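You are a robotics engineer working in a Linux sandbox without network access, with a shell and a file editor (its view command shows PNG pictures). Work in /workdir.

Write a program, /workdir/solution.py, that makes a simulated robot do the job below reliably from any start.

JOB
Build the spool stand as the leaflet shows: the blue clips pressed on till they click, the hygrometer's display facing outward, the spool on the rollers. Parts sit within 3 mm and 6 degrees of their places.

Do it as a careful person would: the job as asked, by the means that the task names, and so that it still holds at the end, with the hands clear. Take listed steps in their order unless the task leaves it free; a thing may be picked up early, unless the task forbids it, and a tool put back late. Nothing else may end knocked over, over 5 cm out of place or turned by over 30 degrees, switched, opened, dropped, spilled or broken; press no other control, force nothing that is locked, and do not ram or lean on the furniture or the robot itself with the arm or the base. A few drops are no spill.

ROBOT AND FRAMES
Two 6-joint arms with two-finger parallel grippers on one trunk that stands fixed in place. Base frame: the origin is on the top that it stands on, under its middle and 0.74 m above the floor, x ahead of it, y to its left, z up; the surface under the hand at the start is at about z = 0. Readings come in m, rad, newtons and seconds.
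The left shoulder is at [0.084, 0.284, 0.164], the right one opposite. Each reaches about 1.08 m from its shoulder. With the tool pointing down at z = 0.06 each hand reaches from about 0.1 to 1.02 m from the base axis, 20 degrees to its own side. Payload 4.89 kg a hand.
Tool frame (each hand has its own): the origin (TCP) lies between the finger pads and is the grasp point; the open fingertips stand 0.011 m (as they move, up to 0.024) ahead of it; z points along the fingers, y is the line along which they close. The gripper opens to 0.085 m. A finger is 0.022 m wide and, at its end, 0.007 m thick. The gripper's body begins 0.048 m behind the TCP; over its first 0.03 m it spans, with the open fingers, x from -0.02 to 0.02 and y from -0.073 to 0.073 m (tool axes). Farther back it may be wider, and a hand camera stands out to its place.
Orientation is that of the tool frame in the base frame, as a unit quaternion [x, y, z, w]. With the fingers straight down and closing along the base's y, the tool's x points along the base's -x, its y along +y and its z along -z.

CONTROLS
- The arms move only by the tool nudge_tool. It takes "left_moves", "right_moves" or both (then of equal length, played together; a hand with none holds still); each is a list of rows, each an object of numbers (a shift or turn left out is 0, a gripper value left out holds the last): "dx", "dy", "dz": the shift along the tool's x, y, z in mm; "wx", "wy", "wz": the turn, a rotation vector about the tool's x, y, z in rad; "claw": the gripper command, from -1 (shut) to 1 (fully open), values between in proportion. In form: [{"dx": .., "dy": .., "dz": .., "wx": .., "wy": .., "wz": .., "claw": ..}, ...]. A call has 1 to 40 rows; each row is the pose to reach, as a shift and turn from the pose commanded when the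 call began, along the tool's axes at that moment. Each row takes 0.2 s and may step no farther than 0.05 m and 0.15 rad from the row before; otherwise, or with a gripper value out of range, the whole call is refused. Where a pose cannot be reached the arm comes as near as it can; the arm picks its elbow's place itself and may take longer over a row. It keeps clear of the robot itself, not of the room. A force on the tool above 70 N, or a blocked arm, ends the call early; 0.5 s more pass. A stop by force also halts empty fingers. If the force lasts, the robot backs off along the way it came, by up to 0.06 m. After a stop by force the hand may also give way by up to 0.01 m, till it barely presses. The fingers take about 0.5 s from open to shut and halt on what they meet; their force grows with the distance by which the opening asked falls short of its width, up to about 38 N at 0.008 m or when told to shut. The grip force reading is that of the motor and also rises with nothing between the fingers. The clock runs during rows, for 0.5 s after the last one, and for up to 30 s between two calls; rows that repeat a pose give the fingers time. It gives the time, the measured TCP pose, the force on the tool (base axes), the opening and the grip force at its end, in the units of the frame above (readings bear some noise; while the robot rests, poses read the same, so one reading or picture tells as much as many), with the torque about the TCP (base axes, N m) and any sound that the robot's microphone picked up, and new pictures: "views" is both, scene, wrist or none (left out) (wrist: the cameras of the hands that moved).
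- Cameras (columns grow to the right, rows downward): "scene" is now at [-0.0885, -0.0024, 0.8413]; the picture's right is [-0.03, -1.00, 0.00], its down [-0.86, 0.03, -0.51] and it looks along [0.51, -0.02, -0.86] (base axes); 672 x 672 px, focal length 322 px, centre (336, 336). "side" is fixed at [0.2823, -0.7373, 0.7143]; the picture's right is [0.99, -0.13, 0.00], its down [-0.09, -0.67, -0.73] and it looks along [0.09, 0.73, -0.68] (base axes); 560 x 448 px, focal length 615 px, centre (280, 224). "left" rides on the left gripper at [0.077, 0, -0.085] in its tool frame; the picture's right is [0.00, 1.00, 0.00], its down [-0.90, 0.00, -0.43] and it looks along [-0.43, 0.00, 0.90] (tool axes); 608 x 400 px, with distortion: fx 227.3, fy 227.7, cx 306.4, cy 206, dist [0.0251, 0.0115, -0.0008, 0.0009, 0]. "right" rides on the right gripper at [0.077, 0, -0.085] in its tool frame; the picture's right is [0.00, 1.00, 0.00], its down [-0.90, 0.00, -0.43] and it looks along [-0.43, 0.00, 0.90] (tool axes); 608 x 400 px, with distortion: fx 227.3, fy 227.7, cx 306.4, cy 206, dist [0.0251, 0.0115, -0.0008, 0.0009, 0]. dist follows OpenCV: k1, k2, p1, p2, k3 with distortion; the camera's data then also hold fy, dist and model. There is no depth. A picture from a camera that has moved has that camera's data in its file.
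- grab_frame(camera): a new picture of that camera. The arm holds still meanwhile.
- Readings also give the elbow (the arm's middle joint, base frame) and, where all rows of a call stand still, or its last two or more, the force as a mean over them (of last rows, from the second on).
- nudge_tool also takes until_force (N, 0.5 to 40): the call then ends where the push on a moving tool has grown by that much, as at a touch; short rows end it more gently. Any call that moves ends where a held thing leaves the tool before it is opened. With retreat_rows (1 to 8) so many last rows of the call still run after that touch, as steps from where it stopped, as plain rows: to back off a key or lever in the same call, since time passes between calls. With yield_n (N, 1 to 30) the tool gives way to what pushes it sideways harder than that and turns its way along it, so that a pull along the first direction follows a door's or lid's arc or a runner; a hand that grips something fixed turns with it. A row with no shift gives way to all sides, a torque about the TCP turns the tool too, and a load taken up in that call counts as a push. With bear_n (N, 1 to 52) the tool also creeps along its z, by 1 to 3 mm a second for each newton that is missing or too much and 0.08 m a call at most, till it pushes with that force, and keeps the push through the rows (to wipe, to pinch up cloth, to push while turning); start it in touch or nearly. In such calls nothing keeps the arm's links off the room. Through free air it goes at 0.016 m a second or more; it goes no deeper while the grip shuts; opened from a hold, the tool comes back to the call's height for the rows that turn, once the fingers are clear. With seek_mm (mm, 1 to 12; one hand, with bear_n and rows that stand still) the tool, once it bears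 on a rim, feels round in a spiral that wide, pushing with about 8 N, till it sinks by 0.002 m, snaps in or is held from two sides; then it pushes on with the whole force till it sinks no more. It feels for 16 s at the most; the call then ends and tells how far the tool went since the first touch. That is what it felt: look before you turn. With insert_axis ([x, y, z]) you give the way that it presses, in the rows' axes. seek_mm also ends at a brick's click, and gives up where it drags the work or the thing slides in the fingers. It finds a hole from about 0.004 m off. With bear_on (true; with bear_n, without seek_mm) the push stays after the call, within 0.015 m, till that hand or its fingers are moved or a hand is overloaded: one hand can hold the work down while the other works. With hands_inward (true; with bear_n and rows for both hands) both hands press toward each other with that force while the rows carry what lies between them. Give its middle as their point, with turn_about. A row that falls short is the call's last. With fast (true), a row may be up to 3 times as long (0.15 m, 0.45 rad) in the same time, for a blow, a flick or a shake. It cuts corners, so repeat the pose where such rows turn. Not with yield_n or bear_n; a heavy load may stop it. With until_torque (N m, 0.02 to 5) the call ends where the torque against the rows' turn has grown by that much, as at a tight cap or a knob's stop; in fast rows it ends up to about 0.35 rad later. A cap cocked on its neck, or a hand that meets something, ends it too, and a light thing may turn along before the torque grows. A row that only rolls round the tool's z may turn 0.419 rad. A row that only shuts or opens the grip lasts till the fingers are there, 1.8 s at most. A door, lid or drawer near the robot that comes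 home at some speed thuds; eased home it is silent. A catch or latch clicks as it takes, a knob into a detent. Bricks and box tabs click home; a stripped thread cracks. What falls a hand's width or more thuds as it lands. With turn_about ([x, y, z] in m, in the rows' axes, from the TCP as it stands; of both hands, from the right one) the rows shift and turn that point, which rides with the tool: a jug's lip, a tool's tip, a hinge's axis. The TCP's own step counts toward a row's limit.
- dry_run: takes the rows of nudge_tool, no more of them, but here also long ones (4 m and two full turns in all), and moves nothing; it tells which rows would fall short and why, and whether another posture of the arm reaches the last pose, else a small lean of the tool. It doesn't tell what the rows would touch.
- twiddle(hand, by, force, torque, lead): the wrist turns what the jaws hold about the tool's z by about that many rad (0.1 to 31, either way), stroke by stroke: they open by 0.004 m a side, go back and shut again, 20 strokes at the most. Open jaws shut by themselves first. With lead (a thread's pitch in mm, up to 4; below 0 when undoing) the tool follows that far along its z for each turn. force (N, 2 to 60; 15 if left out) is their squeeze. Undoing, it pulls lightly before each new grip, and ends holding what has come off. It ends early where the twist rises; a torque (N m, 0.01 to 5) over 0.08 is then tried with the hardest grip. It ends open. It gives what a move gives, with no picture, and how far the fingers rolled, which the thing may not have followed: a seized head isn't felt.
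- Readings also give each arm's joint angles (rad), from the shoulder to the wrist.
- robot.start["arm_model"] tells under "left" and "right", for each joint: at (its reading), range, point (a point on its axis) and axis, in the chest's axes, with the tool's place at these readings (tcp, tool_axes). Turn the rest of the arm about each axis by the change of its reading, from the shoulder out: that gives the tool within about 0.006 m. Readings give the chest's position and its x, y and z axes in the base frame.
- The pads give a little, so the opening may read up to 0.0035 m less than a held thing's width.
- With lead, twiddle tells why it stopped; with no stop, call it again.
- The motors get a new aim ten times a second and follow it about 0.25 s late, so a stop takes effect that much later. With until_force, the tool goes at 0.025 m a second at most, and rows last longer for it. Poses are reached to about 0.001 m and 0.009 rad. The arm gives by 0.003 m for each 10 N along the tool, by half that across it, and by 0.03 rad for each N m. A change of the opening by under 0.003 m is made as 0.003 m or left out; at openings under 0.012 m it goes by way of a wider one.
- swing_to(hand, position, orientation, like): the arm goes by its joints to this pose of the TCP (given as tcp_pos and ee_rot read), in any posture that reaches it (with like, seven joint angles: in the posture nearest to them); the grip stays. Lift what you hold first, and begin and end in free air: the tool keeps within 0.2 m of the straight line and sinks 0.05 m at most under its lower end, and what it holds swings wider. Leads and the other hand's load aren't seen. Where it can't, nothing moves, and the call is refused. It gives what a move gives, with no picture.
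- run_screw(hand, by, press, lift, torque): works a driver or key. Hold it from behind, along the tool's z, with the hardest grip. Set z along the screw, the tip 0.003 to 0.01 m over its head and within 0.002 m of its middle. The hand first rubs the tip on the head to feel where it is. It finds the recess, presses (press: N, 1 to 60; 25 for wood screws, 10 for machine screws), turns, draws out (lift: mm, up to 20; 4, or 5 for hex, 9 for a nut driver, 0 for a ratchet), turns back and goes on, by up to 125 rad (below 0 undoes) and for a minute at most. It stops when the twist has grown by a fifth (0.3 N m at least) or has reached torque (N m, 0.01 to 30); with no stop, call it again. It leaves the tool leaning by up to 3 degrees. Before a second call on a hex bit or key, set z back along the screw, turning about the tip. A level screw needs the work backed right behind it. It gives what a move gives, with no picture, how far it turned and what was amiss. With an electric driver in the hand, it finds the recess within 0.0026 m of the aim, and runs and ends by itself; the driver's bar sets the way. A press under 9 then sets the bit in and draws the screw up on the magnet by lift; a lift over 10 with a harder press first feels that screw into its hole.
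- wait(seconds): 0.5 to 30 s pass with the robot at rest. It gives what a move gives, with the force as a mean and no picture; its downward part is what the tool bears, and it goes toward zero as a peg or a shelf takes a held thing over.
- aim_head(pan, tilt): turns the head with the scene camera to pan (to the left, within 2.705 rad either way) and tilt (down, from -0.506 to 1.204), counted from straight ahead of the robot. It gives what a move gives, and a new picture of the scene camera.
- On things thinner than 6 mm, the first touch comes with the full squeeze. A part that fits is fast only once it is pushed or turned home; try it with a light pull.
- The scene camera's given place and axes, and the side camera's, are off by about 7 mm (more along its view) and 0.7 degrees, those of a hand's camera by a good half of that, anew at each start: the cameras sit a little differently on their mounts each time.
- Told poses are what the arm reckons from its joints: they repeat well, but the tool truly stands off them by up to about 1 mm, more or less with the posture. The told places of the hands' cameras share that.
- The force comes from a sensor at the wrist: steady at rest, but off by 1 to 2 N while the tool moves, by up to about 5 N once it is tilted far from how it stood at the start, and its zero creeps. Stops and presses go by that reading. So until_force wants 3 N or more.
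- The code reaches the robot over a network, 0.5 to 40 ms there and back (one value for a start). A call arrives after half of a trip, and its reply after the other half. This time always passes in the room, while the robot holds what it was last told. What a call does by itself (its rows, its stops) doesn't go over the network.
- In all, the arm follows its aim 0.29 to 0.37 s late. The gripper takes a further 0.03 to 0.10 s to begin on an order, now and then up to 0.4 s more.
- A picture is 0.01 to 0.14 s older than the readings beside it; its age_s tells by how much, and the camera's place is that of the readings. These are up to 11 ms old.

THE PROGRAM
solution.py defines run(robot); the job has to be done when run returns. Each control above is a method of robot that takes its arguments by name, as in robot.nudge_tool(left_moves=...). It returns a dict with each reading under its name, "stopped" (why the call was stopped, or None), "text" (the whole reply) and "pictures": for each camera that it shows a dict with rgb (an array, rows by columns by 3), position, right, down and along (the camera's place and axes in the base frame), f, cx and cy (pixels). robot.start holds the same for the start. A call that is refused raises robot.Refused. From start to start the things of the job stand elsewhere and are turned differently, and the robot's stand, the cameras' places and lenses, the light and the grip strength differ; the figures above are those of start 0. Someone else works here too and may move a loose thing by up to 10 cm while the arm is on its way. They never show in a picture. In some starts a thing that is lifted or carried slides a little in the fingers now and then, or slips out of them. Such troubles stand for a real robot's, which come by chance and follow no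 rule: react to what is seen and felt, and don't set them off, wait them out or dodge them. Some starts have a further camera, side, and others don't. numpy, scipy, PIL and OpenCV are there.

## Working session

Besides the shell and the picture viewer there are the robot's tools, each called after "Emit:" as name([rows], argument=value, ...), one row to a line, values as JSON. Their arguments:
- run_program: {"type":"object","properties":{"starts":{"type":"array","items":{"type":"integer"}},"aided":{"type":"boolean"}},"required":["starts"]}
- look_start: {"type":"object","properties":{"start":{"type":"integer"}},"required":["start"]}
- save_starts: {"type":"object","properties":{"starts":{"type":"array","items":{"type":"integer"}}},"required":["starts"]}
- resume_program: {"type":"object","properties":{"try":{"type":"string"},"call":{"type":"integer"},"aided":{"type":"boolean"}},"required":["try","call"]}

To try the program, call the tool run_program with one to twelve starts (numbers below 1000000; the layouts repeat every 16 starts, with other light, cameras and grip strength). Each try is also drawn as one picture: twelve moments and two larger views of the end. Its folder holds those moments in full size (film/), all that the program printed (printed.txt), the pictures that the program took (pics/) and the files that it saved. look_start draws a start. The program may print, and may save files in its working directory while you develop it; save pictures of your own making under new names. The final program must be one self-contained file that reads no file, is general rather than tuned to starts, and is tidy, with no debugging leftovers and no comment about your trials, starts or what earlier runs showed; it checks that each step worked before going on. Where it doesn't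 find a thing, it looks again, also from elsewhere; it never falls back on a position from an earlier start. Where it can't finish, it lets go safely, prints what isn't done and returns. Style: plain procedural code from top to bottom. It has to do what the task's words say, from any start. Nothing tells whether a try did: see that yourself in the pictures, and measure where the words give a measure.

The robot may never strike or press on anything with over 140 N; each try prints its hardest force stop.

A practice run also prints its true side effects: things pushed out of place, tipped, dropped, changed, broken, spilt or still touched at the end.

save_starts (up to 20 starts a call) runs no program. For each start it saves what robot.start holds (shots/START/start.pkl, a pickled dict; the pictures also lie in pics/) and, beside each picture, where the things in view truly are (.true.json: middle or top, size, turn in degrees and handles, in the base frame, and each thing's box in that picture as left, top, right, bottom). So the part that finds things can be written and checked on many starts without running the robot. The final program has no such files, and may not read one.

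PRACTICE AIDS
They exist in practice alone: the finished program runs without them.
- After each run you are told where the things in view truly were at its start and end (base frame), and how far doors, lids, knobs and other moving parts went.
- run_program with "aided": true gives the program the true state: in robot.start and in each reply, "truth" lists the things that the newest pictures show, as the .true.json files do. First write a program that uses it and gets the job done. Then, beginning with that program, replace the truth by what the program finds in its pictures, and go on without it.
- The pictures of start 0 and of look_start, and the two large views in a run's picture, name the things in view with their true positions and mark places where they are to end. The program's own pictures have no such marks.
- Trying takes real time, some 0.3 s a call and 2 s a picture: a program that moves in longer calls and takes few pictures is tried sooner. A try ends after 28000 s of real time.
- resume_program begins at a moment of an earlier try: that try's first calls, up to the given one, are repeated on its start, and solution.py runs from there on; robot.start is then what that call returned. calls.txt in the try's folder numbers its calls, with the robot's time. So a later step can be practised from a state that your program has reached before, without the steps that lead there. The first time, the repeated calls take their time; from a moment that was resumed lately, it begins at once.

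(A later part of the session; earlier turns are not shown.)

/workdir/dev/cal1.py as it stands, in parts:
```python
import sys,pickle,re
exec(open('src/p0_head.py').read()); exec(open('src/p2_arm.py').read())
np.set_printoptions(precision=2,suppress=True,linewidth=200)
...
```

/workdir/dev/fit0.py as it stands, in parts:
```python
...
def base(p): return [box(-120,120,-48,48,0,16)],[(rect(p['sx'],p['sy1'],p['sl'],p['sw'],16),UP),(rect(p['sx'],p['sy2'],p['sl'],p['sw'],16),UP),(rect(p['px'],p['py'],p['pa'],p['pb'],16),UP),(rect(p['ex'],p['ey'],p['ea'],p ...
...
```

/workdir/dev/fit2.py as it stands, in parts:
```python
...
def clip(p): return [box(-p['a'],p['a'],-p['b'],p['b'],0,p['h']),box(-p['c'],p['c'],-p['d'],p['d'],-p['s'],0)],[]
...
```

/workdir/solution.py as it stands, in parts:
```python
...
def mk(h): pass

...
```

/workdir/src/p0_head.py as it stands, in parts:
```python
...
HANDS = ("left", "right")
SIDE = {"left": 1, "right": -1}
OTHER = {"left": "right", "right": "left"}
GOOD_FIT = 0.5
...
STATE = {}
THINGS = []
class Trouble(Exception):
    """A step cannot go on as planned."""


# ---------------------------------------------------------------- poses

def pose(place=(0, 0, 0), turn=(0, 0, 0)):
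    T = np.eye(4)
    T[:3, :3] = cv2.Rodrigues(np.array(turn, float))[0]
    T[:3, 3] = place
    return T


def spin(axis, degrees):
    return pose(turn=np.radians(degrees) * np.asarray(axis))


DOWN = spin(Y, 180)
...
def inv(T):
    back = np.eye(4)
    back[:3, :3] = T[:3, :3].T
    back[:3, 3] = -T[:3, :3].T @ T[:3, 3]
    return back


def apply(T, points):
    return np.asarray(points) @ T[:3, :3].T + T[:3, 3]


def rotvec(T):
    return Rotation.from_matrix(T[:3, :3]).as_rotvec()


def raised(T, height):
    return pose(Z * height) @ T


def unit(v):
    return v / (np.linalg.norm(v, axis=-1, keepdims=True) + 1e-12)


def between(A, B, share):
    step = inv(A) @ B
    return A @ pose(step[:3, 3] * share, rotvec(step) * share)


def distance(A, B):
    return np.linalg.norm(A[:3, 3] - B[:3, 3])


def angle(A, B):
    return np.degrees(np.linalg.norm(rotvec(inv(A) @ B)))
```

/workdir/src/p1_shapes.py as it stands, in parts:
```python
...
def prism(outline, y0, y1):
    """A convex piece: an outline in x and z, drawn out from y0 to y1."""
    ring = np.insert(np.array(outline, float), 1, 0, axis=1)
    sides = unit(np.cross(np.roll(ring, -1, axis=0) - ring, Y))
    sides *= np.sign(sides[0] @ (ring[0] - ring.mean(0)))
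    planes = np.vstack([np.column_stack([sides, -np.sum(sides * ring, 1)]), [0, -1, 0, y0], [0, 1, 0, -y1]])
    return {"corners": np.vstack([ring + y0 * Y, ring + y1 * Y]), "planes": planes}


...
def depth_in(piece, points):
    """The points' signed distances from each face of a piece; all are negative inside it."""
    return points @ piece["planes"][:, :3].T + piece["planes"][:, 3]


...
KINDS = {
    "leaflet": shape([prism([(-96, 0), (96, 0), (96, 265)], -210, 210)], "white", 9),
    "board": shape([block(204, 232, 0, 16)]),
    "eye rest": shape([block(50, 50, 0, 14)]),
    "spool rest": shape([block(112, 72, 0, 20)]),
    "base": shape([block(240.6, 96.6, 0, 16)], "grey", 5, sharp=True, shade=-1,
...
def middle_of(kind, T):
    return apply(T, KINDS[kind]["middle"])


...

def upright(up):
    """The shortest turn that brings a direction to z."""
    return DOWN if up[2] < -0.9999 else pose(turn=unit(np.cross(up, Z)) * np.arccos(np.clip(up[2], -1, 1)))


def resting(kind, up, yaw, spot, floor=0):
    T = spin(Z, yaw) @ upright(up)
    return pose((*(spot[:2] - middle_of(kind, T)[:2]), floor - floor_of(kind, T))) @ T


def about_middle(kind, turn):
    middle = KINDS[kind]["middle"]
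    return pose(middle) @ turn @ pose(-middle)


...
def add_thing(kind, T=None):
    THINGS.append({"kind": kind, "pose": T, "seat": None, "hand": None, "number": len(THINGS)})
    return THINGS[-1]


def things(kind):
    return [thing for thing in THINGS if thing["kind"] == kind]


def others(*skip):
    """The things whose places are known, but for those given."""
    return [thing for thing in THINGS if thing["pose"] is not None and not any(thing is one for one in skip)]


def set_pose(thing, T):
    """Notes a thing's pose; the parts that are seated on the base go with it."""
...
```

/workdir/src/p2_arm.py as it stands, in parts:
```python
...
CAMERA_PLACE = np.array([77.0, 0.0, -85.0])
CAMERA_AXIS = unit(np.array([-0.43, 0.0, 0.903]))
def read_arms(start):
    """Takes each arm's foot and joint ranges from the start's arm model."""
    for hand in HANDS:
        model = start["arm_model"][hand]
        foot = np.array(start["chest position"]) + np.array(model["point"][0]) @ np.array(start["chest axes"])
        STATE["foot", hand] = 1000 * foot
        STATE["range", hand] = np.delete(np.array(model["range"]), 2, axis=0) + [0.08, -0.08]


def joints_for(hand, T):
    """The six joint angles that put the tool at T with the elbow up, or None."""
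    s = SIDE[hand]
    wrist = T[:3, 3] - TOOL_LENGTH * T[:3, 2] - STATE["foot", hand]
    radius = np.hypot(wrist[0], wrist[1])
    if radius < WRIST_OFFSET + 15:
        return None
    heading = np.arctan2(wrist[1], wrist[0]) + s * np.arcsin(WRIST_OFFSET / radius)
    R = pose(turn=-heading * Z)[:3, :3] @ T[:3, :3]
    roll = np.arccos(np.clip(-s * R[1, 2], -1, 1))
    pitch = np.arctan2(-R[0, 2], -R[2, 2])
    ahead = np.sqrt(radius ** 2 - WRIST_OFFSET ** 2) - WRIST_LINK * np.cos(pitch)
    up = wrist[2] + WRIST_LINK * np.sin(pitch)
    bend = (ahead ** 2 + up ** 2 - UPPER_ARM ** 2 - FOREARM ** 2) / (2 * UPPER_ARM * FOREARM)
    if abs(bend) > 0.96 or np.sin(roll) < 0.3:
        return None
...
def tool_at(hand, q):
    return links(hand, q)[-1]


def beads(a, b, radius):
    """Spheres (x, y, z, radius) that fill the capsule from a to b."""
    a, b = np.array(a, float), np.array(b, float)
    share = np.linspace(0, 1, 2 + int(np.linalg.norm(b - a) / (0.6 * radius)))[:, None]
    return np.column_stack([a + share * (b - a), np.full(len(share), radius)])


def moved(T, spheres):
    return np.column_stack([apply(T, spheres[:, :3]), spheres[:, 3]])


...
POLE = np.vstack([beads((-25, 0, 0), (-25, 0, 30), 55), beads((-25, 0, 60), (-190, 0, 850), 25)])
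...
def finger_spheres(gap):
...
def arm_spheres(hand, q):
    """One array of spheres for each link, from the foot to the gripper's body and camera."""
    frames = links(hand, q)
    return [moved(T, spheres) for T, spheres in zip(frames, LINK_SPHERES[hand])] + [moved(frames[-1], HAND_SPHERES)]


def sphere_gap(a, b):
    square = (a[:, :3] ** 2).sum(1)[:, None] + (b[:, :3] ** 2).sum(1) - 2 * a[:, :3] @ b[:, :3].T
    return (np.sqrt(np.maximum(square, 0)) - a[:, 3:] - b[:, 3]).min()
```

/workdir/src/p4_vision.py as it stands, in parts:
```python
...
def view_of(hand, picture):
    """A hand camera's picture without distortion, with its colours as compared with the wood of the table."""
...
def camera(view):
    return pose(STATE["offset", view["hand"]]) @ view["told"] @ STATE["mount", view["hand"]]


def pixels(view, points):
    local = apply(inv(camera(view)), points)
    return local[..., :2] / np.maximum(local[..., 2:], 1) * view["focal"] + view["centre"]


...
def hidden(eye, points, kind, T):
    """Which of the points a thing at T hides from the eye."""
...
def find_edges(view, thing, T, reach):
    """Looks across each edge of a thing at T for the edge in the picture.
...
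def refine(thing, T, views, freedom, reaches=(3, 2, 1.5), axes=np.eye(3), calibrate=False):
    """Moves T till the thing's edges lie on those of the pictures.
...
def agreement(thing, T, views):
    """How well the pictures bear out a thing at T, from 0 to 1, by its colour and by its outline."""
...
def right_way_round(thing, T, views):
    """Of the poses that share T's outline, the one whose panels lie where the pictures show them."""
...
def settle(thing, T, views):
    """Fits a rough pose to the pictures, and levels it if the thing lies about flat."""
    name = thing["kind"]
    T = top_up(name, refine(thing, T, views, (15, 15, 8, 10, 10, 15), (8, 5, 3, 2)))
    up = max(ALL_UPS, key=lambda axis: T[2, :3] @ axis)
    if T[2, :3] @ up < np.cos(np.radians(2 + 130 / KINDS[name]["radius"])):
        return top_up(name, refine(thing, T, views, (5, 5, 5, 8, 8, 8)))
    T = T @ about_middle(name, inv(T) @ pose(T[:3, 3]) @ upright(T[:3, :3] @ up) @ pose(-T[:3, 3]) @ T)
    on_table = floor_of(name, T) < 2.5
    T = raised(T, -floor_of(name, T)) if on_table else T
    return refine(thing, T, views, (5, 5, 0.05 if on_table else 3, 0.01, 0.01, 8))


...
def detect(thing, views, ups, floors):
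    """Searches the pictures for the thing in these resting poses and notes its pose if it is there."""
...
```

```bash
cd /workdir; python3 - <<'E'
s=open('src/p4_vision.py').read()
s=s.replace("""    T = T @ about_middle(name, inv(T) @ pose(T[:3, 3]) @ upright(T[:3, :3] @ up) @ pose(-T[:3, 3]) @ T)
""","""    T = T @ about_middle(name, inv(upright(T[2, :3])) @ upright(up)) if False else level(name, T, up)
""").replace("T = T @ about_middle(name, inv(upright(T[2, :3])) @ upright(up)) if False else level(name, T, up)","T = aligned(T, up, Z, KINDS[name][\"middle\"])")
open('src/p4_vision.py','w').write(s)
s=open('src/p1_shapes.py').read()
s=s.replace('''def upright(up):
    """The shortest turn that brings a direction to z."""
    return DOWN if up[2] < -0.9999 else pose(turn=unit(np.cross(up, Z)) * np.arccos(np.clip(up[2], -1, 1)))


''','').replace("T = spin(Z, yaw) @ upright(up)","T = spin(Z, yaw) @ (DOWN if up[2] < 0 else aligned(np.eye(4), up, Z))")
s=s.replace('''    return {"corners": np.vstack([ring + y0 * Y, ring + y1 * Y]), "planes": planes}''','''    corners = np.vstack([ring + y0 * Y, ring + y1 * Y])
    return {"corners": corners, "planes": planes, "low": corners.min(0), "high": corners.max(0)}''')
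open('src/p1_shapes.py','w').write(s)
s=open('src/p0_head.py').read()
s=s.replace('''def between(A, B''','''def aligned(T, axis, direction, pivot=(0, 0, 0)):
    """Turns T about a point of its own, by the shortest way, till an axis of its own has this direction."""
    now, point = T[:3, :3] @ axis, apply(T, pivot)
    return pose(point, unit(np.cross(now, direction)) * np.arccos(np.clip(now @ direction, -1, 1))) @ pose(-point) @ T


def between(A, B''')
open('src/p0_head.py','w').write(s)
s=open('src/p2_arm.py').read()
s=s.replace('''        STATE["range", hand] = np.delete(np.array(model["range"]), 2, axis=0) + [0.08, -0.08]
''','''        STATE["range", hand] = np.delete(np.array(model["range"]), 2, axis=0) + [0.08, -0.08]
        STATE["mount", hand], STATE["offset", hand], STATE["load", hand] = np.eye(4), np.zeros(3), None
    note(start)
    for hand in HANDS:
        STATE["aim", hand] = STATE["tool", hand]


def note(reply):
    """Keeps the readings of a reply."""
    for hand in HANDS:
        place = 1000 * np.array(reply[hand + "_tcp_pos"]) + STATE["offset", hand]
        STATE["tool", hand] = pose(place, Rotation.from_quat(reply[hand + "_ee_rot"]).as_rotvec())
        STATE["gap", hand] = 1000 * reply[hand + "_finger_gap"]
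        STATE["force", hand] = np.array(reply[hand + "_force"])
        STATE["joints", hand] = np.delete(reply[hand + "_joint angles"], 2)
        if STATE["load", hand]:
            STATE["load", hand]["part"]["pose"] = STATE["tool", hand] @ STATE["load", hand]["held"]
''')
open('src/p2_arm.py','w').write(s)
E
cat > src/p3_move.py <<'E'
# ---------------------------------------------------------------- room to move

FAR, WALL, OPEN = 40, 740, 85


def box_gap(box, points):
    return np.linalg.norm(np.maximum(np.maximum(box["low"] - points, points - box["high"]), 0), axis=1)


def gap_to(kind, T, spheres):
    """The least distance from the spheres to a thing at T, FAR at the most."""
    local = apply(inv(T), spheres[:, :3])
    near = box_gap(KINDS[kind], local) - spheres[:, 3] < FAR
    local, radii = local[near], spheres[near, 3]
    return min([FAR] + [(np.maximum(depth_in(piece, local).max(1), box_gap(piece, local)) - radii).min()
                        for piece in KINDS[kind]["pieces"] if near.any()])


def room(hand, T, fingers, idle, obstacles):
    """With the tool at T: the gaps to the things, to the table and to the robot itself, all below 0 if out of reach.

    fingers are spheres in the tool's frame, and idle are the joint angles of the other arm.
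    """
    q = joints_for(hand, T)
    if q is None:
        return np.full(3, -99.0)
    shoulder, upper, fore, wrist, flange, body = arm_spheres(hand, q)
    fingers = moved(T, fingers)
    end = np.vstack([flange, body, fingers[fingers[:, 3] > 8], fingers[::25]])
    key = "idle", hand, *np.round(idle, 2)
    if key not in STATE:
        STATE[key] = np.vstack([POLE] + arm_spheres(OTHER[hand], idle))
    robot = min(sphere_gap(np.vstack([wrist, end]), np.vstack([shoulder, upper])), sphere_gap(body, fore),
                sphere_gap(np.vstack([upper, fore, wrist, end]), STATE[key]))
    spheres = np.vstack([np.vstack([upper, fore, wrist, flange]) + [0, 0, 0, 10], body + [0, 0, 0, 4], fingers])
    near = min([WALL - (spheres[:, 0] + spheres[:, 3]).max(), FAR] + [gap_to(one["kind"], one["pose"], spheres) for one in obstacles])
    return np.array([near, (spheres[:, 2] - spheres[:, 3]).min(), robot - 16])


def room_now(hand, T, gap):
    """The room at T for the hand with what it holds, the other arm being where it is."""
    load, spheres = STATE["load", hand], finger_spheres(gap)
    if load:
        points = KINDS[load["part"]["kind"]]["edges"][::4, 0]
        spheres = np.vstack([spheres, moved(load["held"], np.column_stack([points, np.ones(len(points))]))])
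    return room(hand, T, spheres, STATE["joints", OTHER[hand]], others(load and load["part"]))


# ---------------------------------------------------------------- moving

def row(A, B, gap=None):
    step = inv(A) @ B
    numbers = dict(zip(("dx", "dy", "dz", "wx", "wy", "wz"), map(float, [*step[:3, 3], *rotvec(step)])))
    return numbers if gap is None else {**numbers, "claw": float(np.clip(2 * gap / OPEN - 1, -1, 1))}


def send(hand, poses, gap=None, pressing=False, **options):
    """One call that moves a hand through the poses. It keeps track of the commanded pose and of the load."""
    rows = [row(STATE["aim", hand], T, gap) for T in poses]
    reply = STATE["robot"].nudge_tool(**{hand + "_moves": rows}, **options)
    note(reply)
    tool, load = STATE["tool", hand], STATE["load", hand]
    aim = min(poses, key=lambda T: distance(T, tool) + angle(T, tool)) if reply["stopped"] else poses[-1]
    lead = inv(tool) @ aim
    STATE["aim", hand] = aim if pressing and not reply["stopped"] else tool @ pose(lead[:3, 3].clip(-0.55, 0.55), rotvec(lead).clip(-0.005, 0.005))
    if load and STATE["gap", hand] < load["width"] - 5:
        STATE["load", hand] = None
        lose(load["part"])
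        raise Trouble(f"the {load['part']['kind']} left the fingers")
    return reply


def lose(thing):
    thing["last"], thing["seat"] = middle_of(thing["kind"], thing["pose"]), None
    set_pose(thing, None)


def straight(A, B, step=35):
    count = int(np.ceil(max(distance(A, B) / step, angle(A, B) / 7)))
    return [between(A, B, (i + 1) / count) for i in range(count)]


def sweep(hand, A, B):
    """The poses on the way from A to B by the joints, or None."""
    a, b = joints_for(hand, A), joints_for(hand, B)
    if a is None or b is None:
        return None
    rough = [tool_at(hand, q) for q in np.linspace(a, b, 9)]
    count = int(np.ceil(8 * max(max(distance(*pair) / 35, angle(*pair) / 7) for pair in zip(rough, rough[1:]))))
    return [tool_at(hand, q) for q in np.linspace(a, b, count + 1)[1:]]


def follow(hand, poses, gap=None, **options):
    """Moves through the poses and comes to rest. Tells whether the hand got through unhindered."""
    poses = poses + [poses[-1] if poses else STATE["aim", hand]] * 2
    return all(not send(hand, poses[i:i + 40], gap, **options)["stopped"] for i in range(0, len(poses), 40))


def slide(hand, T, step=12, gap=None, **options):
    return follow(hand, straight(STATE["aim", hand], T, step), gap, **options)


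def set_gap(hand, gap):
    send(hand, [STATE["aim", hand]] * 3, gap)


def reachable(hand, poses):
    """Asks the robot whether its arm can pass through the poses."""
    rows = [row(STATE["aim", hand], T) for T in poses[::-1][::1 + len(poses) // 40][::-1]]
    return not rows or "fall short" not in STATE["robot"].dry_run(**{hand + "_moves": rows})["text"]


def ways_to(hand, A, B):
    """Paths from A to B, the plainest first, each as its rise, its crossing and its descent."""
    if distance(A, B) < 60 and angle(A, B) < 25:
        yield straight(A, B, 15), [], []
    rng = np.random.default_rng(0)
    middles = [[]] + [[pose((rng.uniform(300, 520), SIDE[hand] * rng.uniform(-50, 450), rng.uniform(220, 420)))
                       @ spin(Z, rng.uniform(-120, 120)) @ DOWN] for _ in range(25)]
    for middle in middles:
        for height in (0, 120, 160, 200, 250, 320) if not middle else (0, 160, 260):
            stops = [raised(A, max(0, height - A[2, 3]))] + middle + [raised(B, max(0, height - B[2, 3]))]
            legs = [sweep(hand, *pair) for pair in zip(stops, stops[1:])]
            if None not in legs:
                yield straight(A, stops[0], 25), sum(legs, []), straight(stops[-1], B, 25)


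def travel(hand, T, gap=None):
    """Takes the hand to T by a clear path that crosses above the small things."""
    start, width = STATE["aim", hand], STATE["gap", hand] if gap is None else gap
    ends = np.minimum(room_now(hand, start, width), room_now(hand, T, width))
    need = np.minimum(ends - 1, [12, 10, 6])
    above = np.maximum(need, [need[0], 80 if distance(start, T) > 60 else 0, need[2]])
    for rise, crossing, descent in ways_to(hand, start, T):
        if (all(np.all(room_now(hand, U, width) >= above) for U in crossing[2:-2][::-1])
                and all(np.all(room_now(hand, U, width) >= need) for U in rise + crossing[:2] + crossing[2:][-2:] + descent)
                and reachable(hand, rise + crossing + descent)):
            if not follow(hand, rise + crossing + descent, gap) or distance(STATE["tool", hand], T) > 6:
                raise Trouble(f"the {hand} hand was held up on its way")
            return
    raise Trouble(f"the {hand} hand has no clear way")


def parked(hand, choice=0):
    """Where an idle hand waits: out to the side, or high up ahead."""
    s = SIDE[hand]
    return [pose((250, s * 760, 330)) @ spin(Z, s * 80) @ DOWN, pose((470, s * 330, 480)) @ DOWN][choice]


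def take_turn(hand, choice=0):
    """Gets the other hand out of this one's way."""
    idle = OTHER[hand]
    if distance(STATE["tool", idle], parked(idle, choice)) > 10:
        if choice:
            take_turn(idle)
        travel(idle, parked(idle, choice), OPEN)


E
cat > src/p5_look.py <<'E'
# ---------------------------------------------------------------- looking

def look(hand):
    return view_of(hand, STATE["robot"].grab_frame(camera=hand)["pictures"][hand])


def viewpoints(hand, spot, reach, earlier):
    """Tool poses from which the camera sees the spot freely, unlike the earlier views, the handiest first."""
    options = []
    for heading, slant, roll, farther in itertools.product(range(0, 360, 30), (25, 40), (0, -60, 60), (1, 1.3, 1.8)):
        towards = spin(Z, heading) @ spin(Y, -slant) @ DOWN @ spin(Z, roll)
        T = pose(spot) @ towards @ pose(-reach * farther * Z) @ inv(aligned(pose(CAMERA_PLACE), Z, CAMERA_AXIS))
        q = joints_for(hand, T)
        if q is not None:
            alike = sum(max(0, towards[:3, 2] @ unit(spot - camera(view)[:3, 3]) - 0.72) for view in earlier)
            options.append((0.5 * abs(q - STATE["joints", hand]).max() + 25 * alike + abs(roll) / 50 + 5 * farther, T))
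    for _, T in sorted(options, key=lambda option: option[0]):
        eye = apply(T, CAMERA_PLACE)
        arms = np.vstack(arm_spheres(hand, joints_for(hand, T))[:3] + arm_spheres(OTHER[hand], STATE["joints", OTHER[hand]]))
        tall = [one for one in others() if np.linalg.norm(middle_of(one["kind"], one["pose"]) - spot) > 25 and one["kind"] != "base"]
        if (np.all(room_now(hand, T, STATE["gap", hand] if STATE["load", hand] else OPEN) > [22, 40, 8])
                and sphere_gap(beads(eye, spot, 20), arms) > 0
                and not any(hidden(eye, spot[None] + 5 * Z, one["kind"], one["pose"])[0] for one in tall)):
            yield T


def look_at(hand, spot, count, reach=165):
    """Pictures of a spot from several sides."""
    views = []
    for _ in range(count):
        for T in itertools.islice(viewpoints(hand, spot, reach, views), 3):
            try:
                travel(hand, T, None if STATE["load", hand] else OPEN)
            except Trouble:
                if STATE["load", hand] is None and STATE["gap", hand] < 5:
                    raise
                continue
            views.append(look(hand))
            break
    return views


def hand_for(spot):
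    """The hand that looks at a spot: the one on its side, or near the middle the one that is out already."""
    out = [hand for hand in HANDS if abs(STATE["tool", hand][1, 3]) < 600 and SIDE[hand] * spot[1] > -150]
    hand = out[0] if len(out) == 1 else "left" if spot[1] > 0 else "right"
    take_turn(hand)
    return hand


def overview(hand, round_):
    """Pictures of the hand's half of the table from high up; each round takes them from other places."""
    take_turn(hand)
    views, s = [], SIDE[hand]
    for x, y, yaw in ((380, 400, -80), (330, 250, -130), (400, 40, 0), (430, 300, 0), (320, 150, 130)):
        T = pose((x + 25 * (round_ % 3), s * (y + 40 * (round_ % 2)), 300)) @ spin(Z, s * (yaw + 35 * (round_ % 4))) @ DOWN
        if np.all(room_now(hand, T, OPEN) > 5):
            travel(hand, T, OPEN)
            views.append(look(hand))
    return views


def calibrate(hand, base):
    """Finds how the hand's camera is mounted from pictures of the base's pockets."""
    take_turn(hand)
    first = not any(("calibrated", one) in STATE for one in HANDS)
    spots = [apply(base["pose"], (x, 0, 16)) for x in (0, -60, 60)]
    views = look_at(hand, spots[0], 4, 215) + look_at(hand, spots[1], 1, 175) + look_at(hand, spots[2], 1, 175)
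    T = base["pose"]
    for reaches in ((12, 8, 5), (5, 3, 2), (2, 1.5, 1.5)):
        T = right_way_round(base, T, views)
        T = refine(base, T, views, (10, 10, 0.01, 0.01, 0.01, 5) if first else (0.5, 0.5, 0.01, 0.01, 0.01, 1), reaches, calibrate=True)
    if len(views) < 5 or min(agreement(base, T, [view]) for view in views) < GOOD_FIT:
        STATE["mount", hand], STATE["offset", hand] = np.eye(4), np.zeros(3)
        return None
    STATE["calibrated", hand] = True
    set_pose(base, T)
    set_gap(hand, OPEN)
    return views


E
cat > dev/wrap.py <<'E'


# ======== dev wrapper
import pickle, time, sys
np.set_printoptions(precision=2, suppress=True, linewidth=200)
class Spy:
    def __init__(s, robot):
        s.r = robot; s.start = robot.start; s.Refused = robot.Refused; s.log = [('start', {}, s.slim(robot.start))]
    def slim(s, r):
        r = dict(r); r['pictures'] = {k: {a: (cv2.imencode('.png', b)[1] if a == 'rgb' else b) for a, b in p.items()} for k, p in r.get('pictures', {}).items()}; return r
    def __getattr__(s, name):
        def call(**kw):
            r = getattr(s.r, name)(**kw); s.log.append((name, kw, s.slim(r))); return r
        return call
_run = run
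def run(robot):
    spy = Spy(robot)
    try: _run(spy)
    finally: pickle.dump(spy.log, open('log.pkl', 'wb'))
E
cat > dev/e10.py <<'E'
def run(robot):
    STATE["robot"]=robot; read_arms(robot.start)
    tr=[t for t in robot.start['truth'] if 'stand base' in t['name']][0]
    for h in HANDS: overview(h,0)
    add_thing('base',pose((*np.array(tr['centre'][:2])*1000,0))@spin(Z,tr['yaw']))
    for t in robot.start['truth']:
        if t['name']=='leaflet': add_thing('leaflet',pose((*np.array(t['centre'][:2])*1000,0))@spin(Z,t['yaw']+90))
        if 'sample spool' in t['name']: add_thing('spool',pose(np.array(t['centre'])*1000)@spin(Z,t['yaw']))
    for h in HANDS[::-1]:
        v=calibrate(h,THINGS[0]); print(h,v is not None,STATE['mount',h][:3,3],np.degrees(rotvec(STATE['mount',h])),STATE['offset',h],THINGS[0]['pose'][:3,3],np.degrees(rotvec(THINGS[0]['pose'])))
E
cat src/p0_head.py src/p1_shapes.py src/p2_arm.py src/p3_move.py src/p4_vision.py src/p5_look.py dev/e10.py dev/wrap.py > solution.py; python3 - <<'E'
import time,pickle
t=time.time(); exec(open('solution.py').read()); print(time.time()-t)
for k,v in KINDS.items(): print(k,len(v['edges']),len(v['faces']),v['radius'].round())
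st=pickle.load(open('shots/0/start.pkl','rb')); read_arms(st)
for h in HANDS:
    for c in (0,1): print(joints_for(h,parked(h,c)))
    STATE['joints',OTHER[h]]=joints_for(OTHER[h],parked(OTHER[h]))
    s=SIDE[h]
    for x, y, yaw in ((380, 400, -80), (330, 250, -130), (400, 40, 0), (430, 300, 0), (320, 150, 130)):
        T=pose((x,s*y,300))@spin(Z,s*yaw)@DOWN; t=time.time(); print(room_now(h,T,85),joints_for(h,T),round(time.time()-t,4))
E
```

```text
0.9350259304046631
leaflet 444 255 266.0
board 1028 500 155.0
eye rest 256 500 36.0
spool rest 464 500 67.0
base 818 500 130.0
frame 508 393 64.0
roller 1104 194 41.0
clip 230 320 16.0
pod 228 500 37.0
hygrometer 282 500 31.0
eye 252 485 36.0
spool 760 97 101.0
[-1.41 -0.3   1.87  1.57  1.57 -0.02]
[-0.11 -0.16  1.37  1.21  1.57 -0.11]
[ 40.   100.    44.83] [-0.37 -0.49  2.05  1.56  1.57 -1.77] 0.0013
[ 40.   100.    44.83] [ 0.13 -0.5   2.06  1.56  1.57 -2.14] 0.004
[ 40.   100.    44.83] [0.57 0.01 1.68 1.69 1.57 0.57] 0.0009
[ 40.   100.    44.83] [-0.04 -0.3   1.94  1.64  1.57 -0.04] 0.0006
[ 40.   100.    44.83] [ 0.44 -0.34  1.97  1.63  1.57  2.71] 0.0006
[-1.41 -0.3   1.87  1.57  1.57 -0.02]
[-0.11 -0.16  1.37  1.21  1.57 -0.11]
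[ 40.   100.    44.83] [-0.37 -0.49  2.05  1.56  1.57 -1.76] 0.0008
[ 40.   100.    44.83] [ 0.13 -0.5   2.06  1.56  1.57 -2.14] 0.0008
[ 40.   100.    44.83] [0.58 0.01 1.68 1.69 1.57 0.58] 0.0007
[ 40.   100.    44.83] [-0.04 -0.3   1.94  1.64  1.57 -0.04] 0.0006
[ 40.   100.    44.83] [ 0.44 -0.34  1.97  1.63  1.57  2.71] 0.0006
```

```bash
cd /workdir; python3 - <<'E'
s=open('src/p0_head.py').read()
s=s.replace('''    """A step cannot go on as planned."""
''','''    """A step cannot go on as planned."""


def require(condition, problem):
    if not condition:
        raise Trouble(problem)
''')
open('src/p0_head.py','w').write(s)
s=open('src/p3_move.py').read()
s=s.replace('''crosses above the small things."""''','''crosses above the small things. Tells whether there was one."""''')
s=s.replace('''            if not follow(hand, rise + crossing + descent, gap) or distance(STATE["tool", hand], T) > 6:
                raise Trouble(f"the {hand} hand was held up on its way")
            return
    raise Trouble(f"the {hand} hand has no clear way")
''','''            arrived = follow(hand, rise + crossing + descent, gap) and distance(STATE["tool", hand], T) < 8
            require(arrived, f"the {hand} hand was held up on its way")
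            return True
    return False
''')
s=s.replace("        travel(idle, parked(idle, choice), OPEN)\n","        require(travel(idle, parked(idle, choice), OPEN), f\"the {idle} hand cannot get out of the way\")\n")
open('src/p3_move.py','w').write(s)
s=open('src/p5_look.py').read()
a=s.index("        for T in itertools.islice"); b=s.index("    return views",a)
s=s[:a]+'''        choices = itertools.islice(viewpoints(hand, spot, reach, views), 3)
        if any(travel(hand, T, None if STATE["load", hand] else OPEN) for T in choices):
            views.append(look(hand))
'''+s[b:]
s=s.replace('''> 5):
            travel(hand, T, OPEN)
''','''> 5) and travel(hand, T, OPEN):
''')
open('src/p5_look.py','w').write(s)
E
cat > mk.sh <<'E'
#!/bin/bash
# usage: mk.sh [extra dev files]  -> solution.py
cd /workdir; cat src/p*.py "$@" > solution.py; python3 -m py_compile solution.py
E
chmod +x mk.sh; ./mk.sh dev/e10.py dev/wrap.py
```

```text
(no output)
```

Emit:
run_program(starts=[0], aided=true)

```text
start 0: the program crashed; ended at 79 s after 134 calls; force stops 0; side effects: none; picture: runs/014_start0/film.png
truly, at the start (base frame, m): stand base middle [0.436, -0.057, 0.008], turned 91.0 degrees; orange side frame middle [0.417, 0.205, 0.033], turned -90.0 degrees; white roller middle [0.347, 0.244, 0.026], turned -90.0 degrees; orange side frame middle [0.463, 0.205, 0.033], turned -90.0 degrees; white roller middle [0.347, 0.164, 0.026], turned -90.0 degrees; green desiccant pod middle [0.288, -0.234, 0.022], turned -89.0 degrees; black hygrometer middle [0.484, -0.22, 0.019], turned -113.0 degrees; yellow filament eye middle [0.194, -0.305, 0.04], turned -119.0 degrees; small sample spool middle [0.432, -0.335, 0.084], turned -93.0 degrees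; blue axle clip middle [0.298, 0.396, 0.006], turned 85.0 degrees; blue axle clip middle [0.398, 0.372, 0.006], turned -22.0 degrees; blue axle clip middle [0.261, -0.024, 0.006], turned 116.0 degrees; blue axle clip middle [0.526, 0.273, 0.006], turned -144.0 degrees; leaflet middle [0.645, 0.013, 0.133], turned -88.0 degrees; spool rest middle [0.432, -0.333, 0.01], turned -93.0 degrees; parts board middle [0.365, 0.205, 0.009], turned -90.0 degrees
truly, at the end (base frame, m): stand base middle [0.436, -0.057, 0.008], turned 91.0 degrees; orange side frame middle [0.417, 0.205, 0.033], turned -90.0 degrees; white roller middle [0.347, 0.244, 0.026], turned -90.0 degrees; orange side frame middle [0.463, 0.205, 0.033], turned -90.0 degrees; white roller middle [0.347, 0.164, 0.026], turned -90.0 degrees; green desiccant pod middle [0.288, -0.234, 0.022], turned -89.0 degrees; black hygrometer middle [0.484, -0.22, 0.019], turned -113.0 degrees; yellow filament eye middle [0.194, -0.305, 0.04], turned -119.0 degrees; small sample spool middle [0.432, -0.335, 0.084], turned -93.0 degrees; blue axle clip middle [0.298, 0.396, 0.006], turned 85.0 degrees; blue axle clip middle [0.398, 0.372, 0.006], turned -22.0 degrees; blue axle clip middle [0.261, -0.024, 0.006], turned 116.0 degrees; blue axle clip middle [0.526, 0.273, 0.006], turned -144.0 degrees; leaflet middle [0.645, 0.013, 0.133], turned -88.0 degrees; parts board middle [0.365, 0.205, 0.009], turned -90.0 degrees; spool rest middle [0.432, -0.333, 0.01], turned -93.0 degrees
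right True [ 0.99 -0.03  7.29] [-0.45 -0.14  0.05] [ 0.01 -0.02  1.32] [435.76 -56.27  -0.  ] [ 0.    0.   91.19]
Traceback (most recent call last):
  File "solution.py", line 995, in run
    try: _run(spy)
         ~~~~^^^^^
  File "solution.py", line 977, in run
    v=calibrate(h,THINGS[0]); print(h,v is not None,STATE['mount',h][:3,3],np.degrees(rotvec(STATE['mount',h])),STATE['offset',h],THINGS[0]['pose'][:3,3],np.degrees(rotvec(THINGS[0]['pose'])))
  File "solution.py", line 951, in calibrate
    take_turn(hand)
    ~~~~~~~~~^^^^^^
  File "solution.py", line 559, in take_turn
    require(travel(idle, parked(idle, choice), OPEN), f"the {idle} hand cannot get out of the way")
    ~~~~~~~^^^^^^^^^^^^^^^^^^^^^^^^^^^^^^^^^^^^^^^^^^^^^^^^^^^^^^^^^^^^^^^^^^^^^^^^^^^^^^^^^^^^^^^^
  File "solution.py", line 27, in require
    raise Trouble(problem)
<run_path>.Trouble: the right hand cannot get out of the way
```

```bash
cd /workdir; cat > dev/rp.py <<'E'
import pickle,glob,sys,time,os,json
os.chdir('/workdir')
for f in sorted(glob.glob('src/p*.py')): exec(compile(open(f).read(),f,'exec'))
np.set_printoptions(precision=2,suppress=True,linewidth=200)
def load_log(n):
    d=n if os.path.isdir(str(n)) else glob.glob(f'runs/{int(n):03d}_*')[0]
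    return pickle.load(open(d+'/log.pkl','rb'))
def fat(r):
    r=dict(r); r['pictures']={k:{a:(cv2.imdecode(b,1) if a=='rgb' else b) for a,b in p.items()} for k,p in r.get('pictures',{}).items()}; return r
def reset(): STATE.clear(); THINGS.clear()
def all_views(L,upto=999):
    read_arms(L[0][2]); V=[]
    for i,(name,kw,r) in enumerate(L[1:],1):
        if 'left_tcp_pos' in r: note(r)
        if name=='grab_frame' and kw['camera'] in HANDS and len(V)<upto:
            V.append(view_of(kw['camera'],fat(r)['pictures'][kw['camera']])); V[-1]['call']=i; V[-1]['truth']=r.get('truth')
    return V
def draw(view,items=None,scale=1,mask=True,crop=None):
    im=view['rgb'].copy()
    if mask: im[~view['free']]=im[~view['free']]*0.5+[100,0,100]
    o=np.zeros(2); size=(int(608*scale),int(400*scale))
    if crop is not None: size=(crop[1],crop[1]); o=pixels(view,crop[0])-crop[1]/2/scale
    im=cv2.warpAffine(im,np.array([[scale,0,-o[0]*scale],[0,scale,-o[1]*scale]]),size,flags=cv2.INTER_CUBIC).clip(0,255).astype(np.uint8)
    for th,T in (items if items is not None else [(t,t['pose']) for t in others()]):
        if KINDS[th['kind']]['colour'] is None: P=apply(T,KINDS[th['kind']]['edges'][::3,0])
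        else: P=find_edges(view,th,T,2)[0]
        for u in pixels(view,P): cv2.circle(im,tuple(((u-o)*scale).round().clip(-9,9999).astype(int)),0 if scale<2 else 1,(0,255,0) if th['kind']!='pod' else (255,0,0),-1)
    return im[::-1,::-1]
def sheet(ims,cols,out='pics/a.png'):
    ims=list(ims)
    while len(ims)%cols: ims.append(ims[0]*0)
    cv2.imwrite(out,np.vstack([np.hstack(ims[j:j+cols]) for j in range(0,len(ims),cols)])[...,::-1])
def show(T): return str(np.r_[T[:3,3],Rotation.from_matrix(T[:3,:3]).as_euler('ZYX',degrees=True)].round(2))
E
cat > /tmp/a.py <<'E'
exec(open('/workdir/dev/rp.py').read())
L=load_log(14)
from collections import Counter
import re
for k,v in Counter(re.sub(r'[\d.,]+ ?','',r['text'])[:200] for n,kw,r in L if n=='dry_run').items(): print(v,k)
print([r['text'][:300] for n,kw,r in L if n=='dry_run' and 'short' in r['text']][:2])
V=all_views(L); print(len(V),STATE['joints','right'],STATE['wood','left'],STATE['wood','right'])
sheet([draw(v,[],0.7) for v in V],4)
E
python3 /tmp/a.py
```

```text
18 every row is in reach
81 right hand would fall short: row (row : joint at its end (is at the shoulder); short by m and rad; another posture of the arm reaches the last pose)
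['right hand would fall short: row 27 (row 27: joint 6 at its end (1 is at the shoulder); short by 0.017 m and 3.578 rad; another posture of the arm reaches the last pose)', 'right hand would fall short: row 29 (row 29: joint 6 at its end (1 is at the shoulder); short by 0.016 m and 3.578 rad; another posture of the arm reaches the last pose)']
16 [ 0.48  0.36  1.82  2.05  1.36 -2.15] [ 0.1  -0.25  4.78] [ 0.09 -0.24  4.86]
```

View /workdir/pics/a.png

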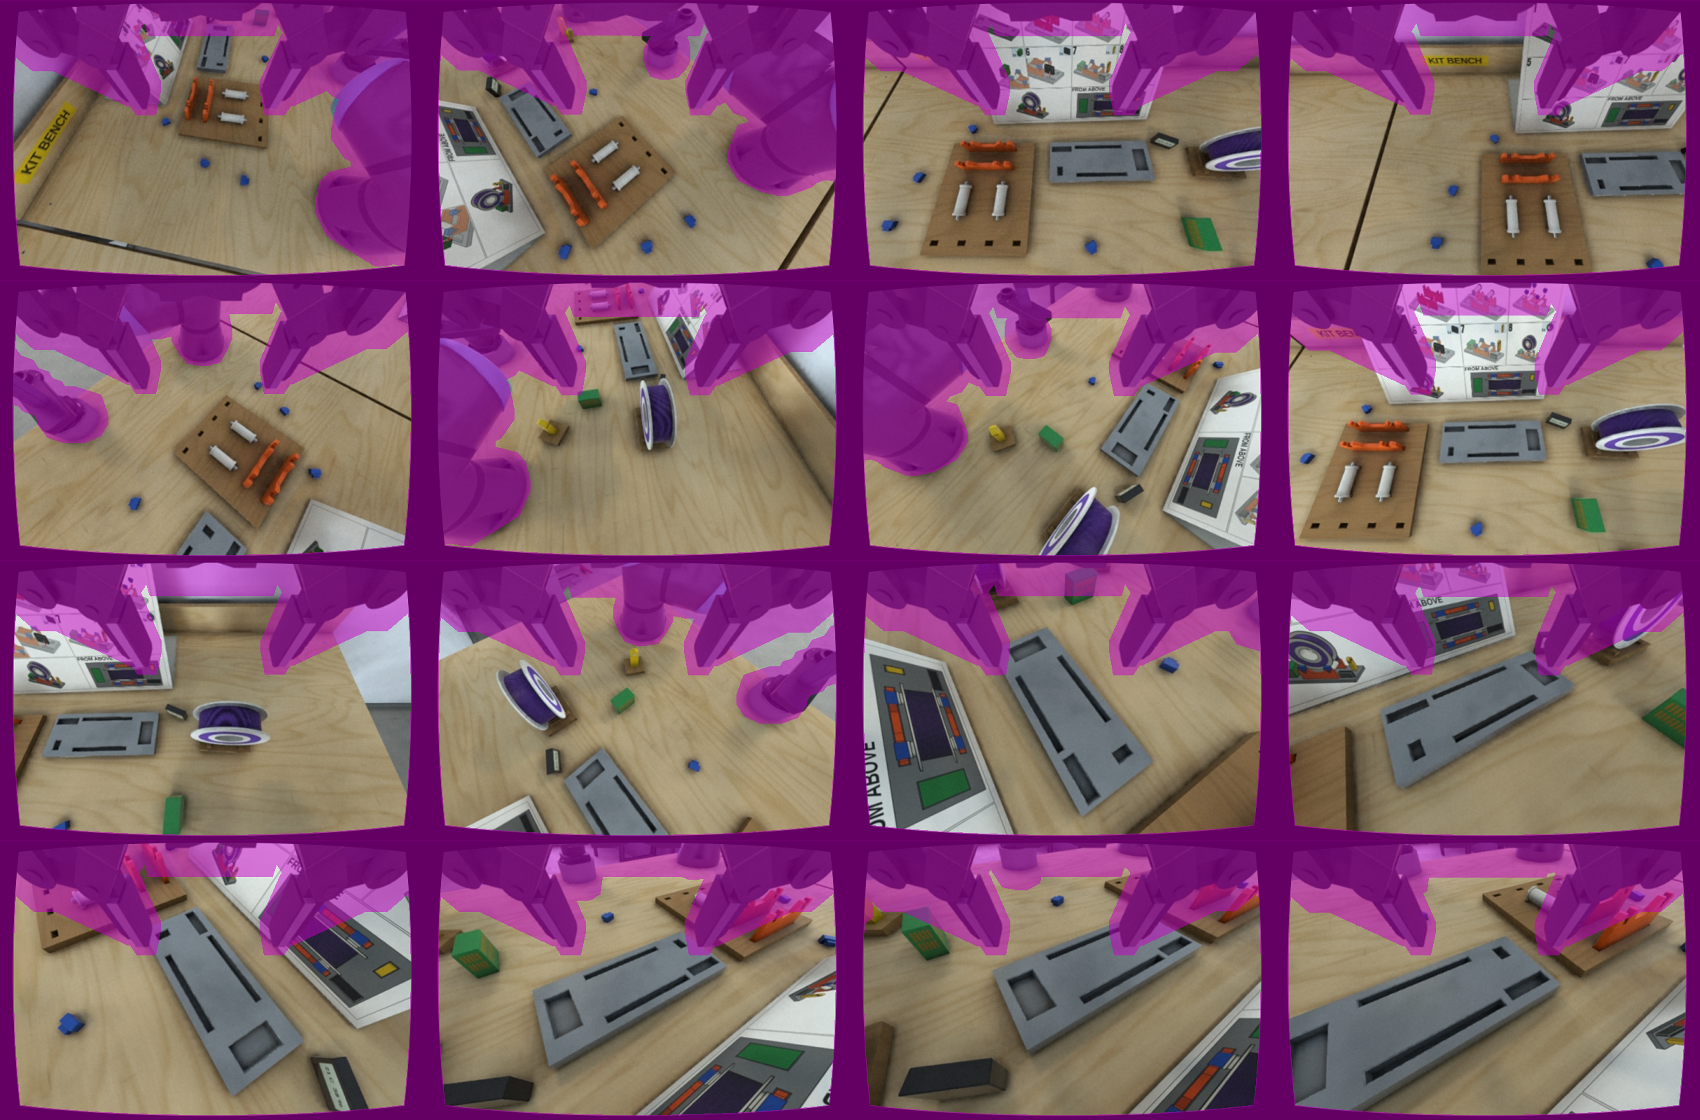

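```bash
cd /workdir; python3 - <<'E'
s=open('src/p3_move.py').read()
a=s.index("def row(A"); b=s.index("def send(")
s=s[:a]+'''def rows_for(hand, poses, gap=None):
    """The poses as shifts and turns from the commanded pose; the turns run on past a half turn."""
    rows, last = [], np.zeros(3)
    for T in poses:
        step = inv(STATE["aim", hand]) @ T
        turn = rotvec(step)
        last = min((turn, turn - 2 * np.pi * unit(turn)), key=lambda choice: np.linalg.norm(choice - last))
        rows.append(dict(zip(("dx", "dy", "dz", "wx", "wy", "wz"), map(float, [*step[:3, 3], *last]))))
        if gap is not None:
            rows[-1]["claw"] = float(np.clip(2 * gap / OPEN - 1, -1, 1))
    return {hand + "_moves": rows}


'''+s[b:]
s=s.replace('''    rows = [row(STATE["aim", hand], T, gap) for T in poses]
    reply = STATE["robot"].nudge_tool(**{hand + "_moves": rows}, **options)
''','''    reply = STATE["robot"].nudge_tool(**rows_for(hand, poses, gap), **options)
''')
s=s.replace('''    return all(not send(hand, poses[i:i + 40], gap, **options)["stopped"] for i in range(0, len(poses), 40))
''','''    while poses:
        count = len(list(itertools.takewhile(lambda T: angle(STATE["aim", hand], T) < 100, poses[:40])))
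        if send(hand, poses[:count], gap, **options)["stopped"] or distance(STATE["tool", hand], poses[count - 1]) > 8:
            return False
        poses = poses[count:]
    return True
''')
s=s.replace('''    rows = [row(STATE["aim", hand], T) for T in poses[::-1][::1 + len(poses) // 40][::-1]]
    return not rows or "fall short" not in STATE["robot"].dry_run(**{hand + "_moves": rows})["text"]
''','''    fewer = poses[::-1 - len(poses) // 40][::-1]
    try:
        return not poses or "fall short" not in STATE["robot"].dry_run(**rows_for(hand, fewer))["text"]
    except STATE["robot"].Refused:
        return False
''')
s=s.replace('''            arrived = follow(hand, rise + crossing + descent, gap) and distance(STATE["tool", hand], T) < 8
            require(arrived, f"the''','''            require(follow(hand, rise + crossing + descent, gap), f"the''')
open('src/p3_move.py','w').write(s)
s=open('src/p5_look.py').read()
s=s.replace('''def look_at(hand, spot, count, reach=165):
    """Pictures of a spot from several sides."""
    views = []
    for _ in range(count):
''','''def look_at(hand, spots, reach=165):
    """A picture of each spot, each from another side."""
    views = []
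    for spot in spots:
''')
s=s.replace('''    spots = [apply(base["pose"], (x, 0, 16)) for x in (0, -60, 60)]
    views = look_at(hand, spots[0], 4, 215) + look_at(hand, spots[1], 1, 175) + look_at(hand, spots[2], 1, 175)
''','''    spots = [apply(base["pose"], (x, 0, 16)) for x in (0, -50, 50)]
    views = look_at(hand, spots, 230) + look_at(hand, spots, 160)
''')
open('src/p5_look.py','w').write(s)
E
cat > /tmp/a.py <<'E'
exec(open('/workdir/dev/rp.py').read())
L=load_log(14); V=all_views(L)[:10]
_bp=best_pose
def best_pose(th,views,guesses):
    T,s=_bp(th,views,guesses); print('   ',th['kind'],len(views),show(guesses[0]),show(T),round(s,2)); return T,s
for k,ups,fl in [('leaflet',[Z],[0]),('spool',[Z],[14]),('base',[Z],[0]),('frame',[Z],[6]),('frame',[Z],[6]),('roller',[Z],[14]),('roller',[Z],[14]),('pod',[Z],[0]),('eye',[Z],[6]),('hygrometer',[Z],[0])]+[('clip',[Y],[0])]*4:
    t=time.time(); print(k,detect(add_thing(k),V,ups,fl),round(time.time()-t,1))
sheet([draw(V[i],None,1.3) for i in (2,3,6,8)],2)
E
python3 /tmp/a.py
```

```text
    leaflet 5 [597.4  -32.18   0.   -90.     0.     0.  ] [647.17  12.7    4.84   1.86  -8.62  -0.68] 0.66
leaflet True 0.5
    spool 5 [ 433.86 -337.45   82.     84.      0.      0.  ] [ 431.55 -337.84   80.65   87.25    0.     -0.  ] 0.5
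    spool 2 [ 603.62 -698.5    82.    -54.      0.      0.  ] [ 592.25 -704.4    78.58  -80.22    0.      6.34] 0.14
    spool 5 [411.9 -93.8  82.  -90.    0.    0. ] [413.   -92.74  79.19 -88.32  -0.     0.  ] 0.26
spool False 1.0
    base 5 [437.13 -56.2    0.    90.     0.     0.  ] [430.67 -55.78   0.    91.29   0.    -0.  ] 0.57
base True 1.0
    frame 5 [461.38 206.84   5.   -90.     0.     0.  ] [466.25 204.61   0.   -90.2    0.     0.  ] 0.45
    frame 5 [416.59 205.33   5.   -90.     0.     0.  ] [417.38 203.98   1.54 -87.94  -0.     0.  ] 0.43
frame False 1.2
    frame 5 [461.38 206.84   5.   -90.     0.     0.  ] [466.25 204.61   0.   -90.2    0.     0.  ] 0.45
    frame 5 [416.59 205.33   5.   -90.     0.     0.  ] [417.38 203.98   1.54 -87.94  -0.     0.  ] 0.43
frame False 1.1
    roller 5 [444.17 -32.96  27.     0.     0.     0.  ] [446.32 -24.51  23.61   0.73   0.    -0.  ] 0.18
    roller 5 [ 419.38 -330.89   27.    180.      0.      0.  ] [ 418.95 -351.27   31.52   -7.63    0.      9.39] 0.51
roller True 0.8
    roller 5 [444.17 -32.96  27.     0.     0.     0.  ] [446.32 -24.51  23.61   0.73   0.    -0.  ] 0.18
    roller 5 [345.47 164.58  27.    90.     0.     0.  ] [344.34 164.19  26.25 -89.65  -0.    -0.  ] 0.54
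roller True 0.8
    pod 5 [ 284.15 -233.66    0.    -90.      0.      0.  ] [ 283.46 -234.33   -5.38   95.73    0.37    8.84] 0.49
pod False 0.5
    eye 2 [790.78 372.92   5.    80.     0.     0.  ] [799.75 369.91   0.   -80.45   0.     0.  ] 0.28
    eye 4 [ 191.41 -308.91    5.    150.      0.      0.  ] [ 190.08 -309.34   -0.    149.62    0.      0.  ] 0.71
eye True 0.5
    hygrometer 5 [466.68  22.41   0.   -90.     0.     0.  ] [462.35  36.24  -0.    96.74  -0.    -0.  ] 0.4
    hygrometer 5 [ 488.01 -221.43    0.   -110.      0.      0.  ] [ 489.9  -219.49   -0.     77.09    0.     -0.  ] 0.25
    hygrometer 5 [ 405.11   14.58    0.   -110.      0.      0.  ] [400.37  21.04  -0.    81.15   0.    -0.  ] 0.11
    hygrometer 5 [ 441.9  -154.03    0.    180.      0.      0.  ] [ 438.75 -155.64   38.   -179.24    0.   -180.  ] 0.1
hygrometer False 1.6
    clip 5 [298.97 399.56   6.    30.     0.    90.  ] [291.68 395.18   6.    89.32  -0.    90.  ] 0.5
clip True 0.5
    clip 5 [ 527.27  275.2     6.   -120.      0.     90.  ] [523.87 278.99   6.    35.72   0.    90.  ] 0.44
    clip 5 [401.02 371.77   6.   -60.     0.    90.  ] [399.61 373.96   6.   -42.31  -0.    90.  ] 0.49
    clip 5 [255.31 -22.08   6.   100.     0.    90.  ] [255.42 -22.44   6.    91.29   0.    90.  ] 0.41
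clip False 1.0
    clip 5 [ 527.27  275.2     6.   -120.      0.     90.  ] [523.87 278.99   6.    35.72   0.    90.  ] 0.44
    clip 5 [401.02 371.77   6.   -60.     0.    90.  ] [399.61 373.96   6.   -42.31  -0.    90.  ] 0.49
    clip 5 [255.31 -22.08   6.   100.     0.    90.  ] [255.42 -22.44   6.    91.29   0.    90.  ] 0.41
clip False 1.0
    clip 5 [ 527.27  275.2     6.   -120.      0.     90.  ] [523.87 278.99   6.    35.72   0.    90.  ] 0.44
    clip 5 [401.02 371.77   6.   -60.     0.    90.  ] [399.61 373.96   6.   -42.31  -0.    90.  ] 0.49
    clip 5 [255.31 -22.08   6.   100.     0.    90.  ] [255.42 -22.44   6.    91.29   0.    90.  ] 0.41
clip False 1.0
```

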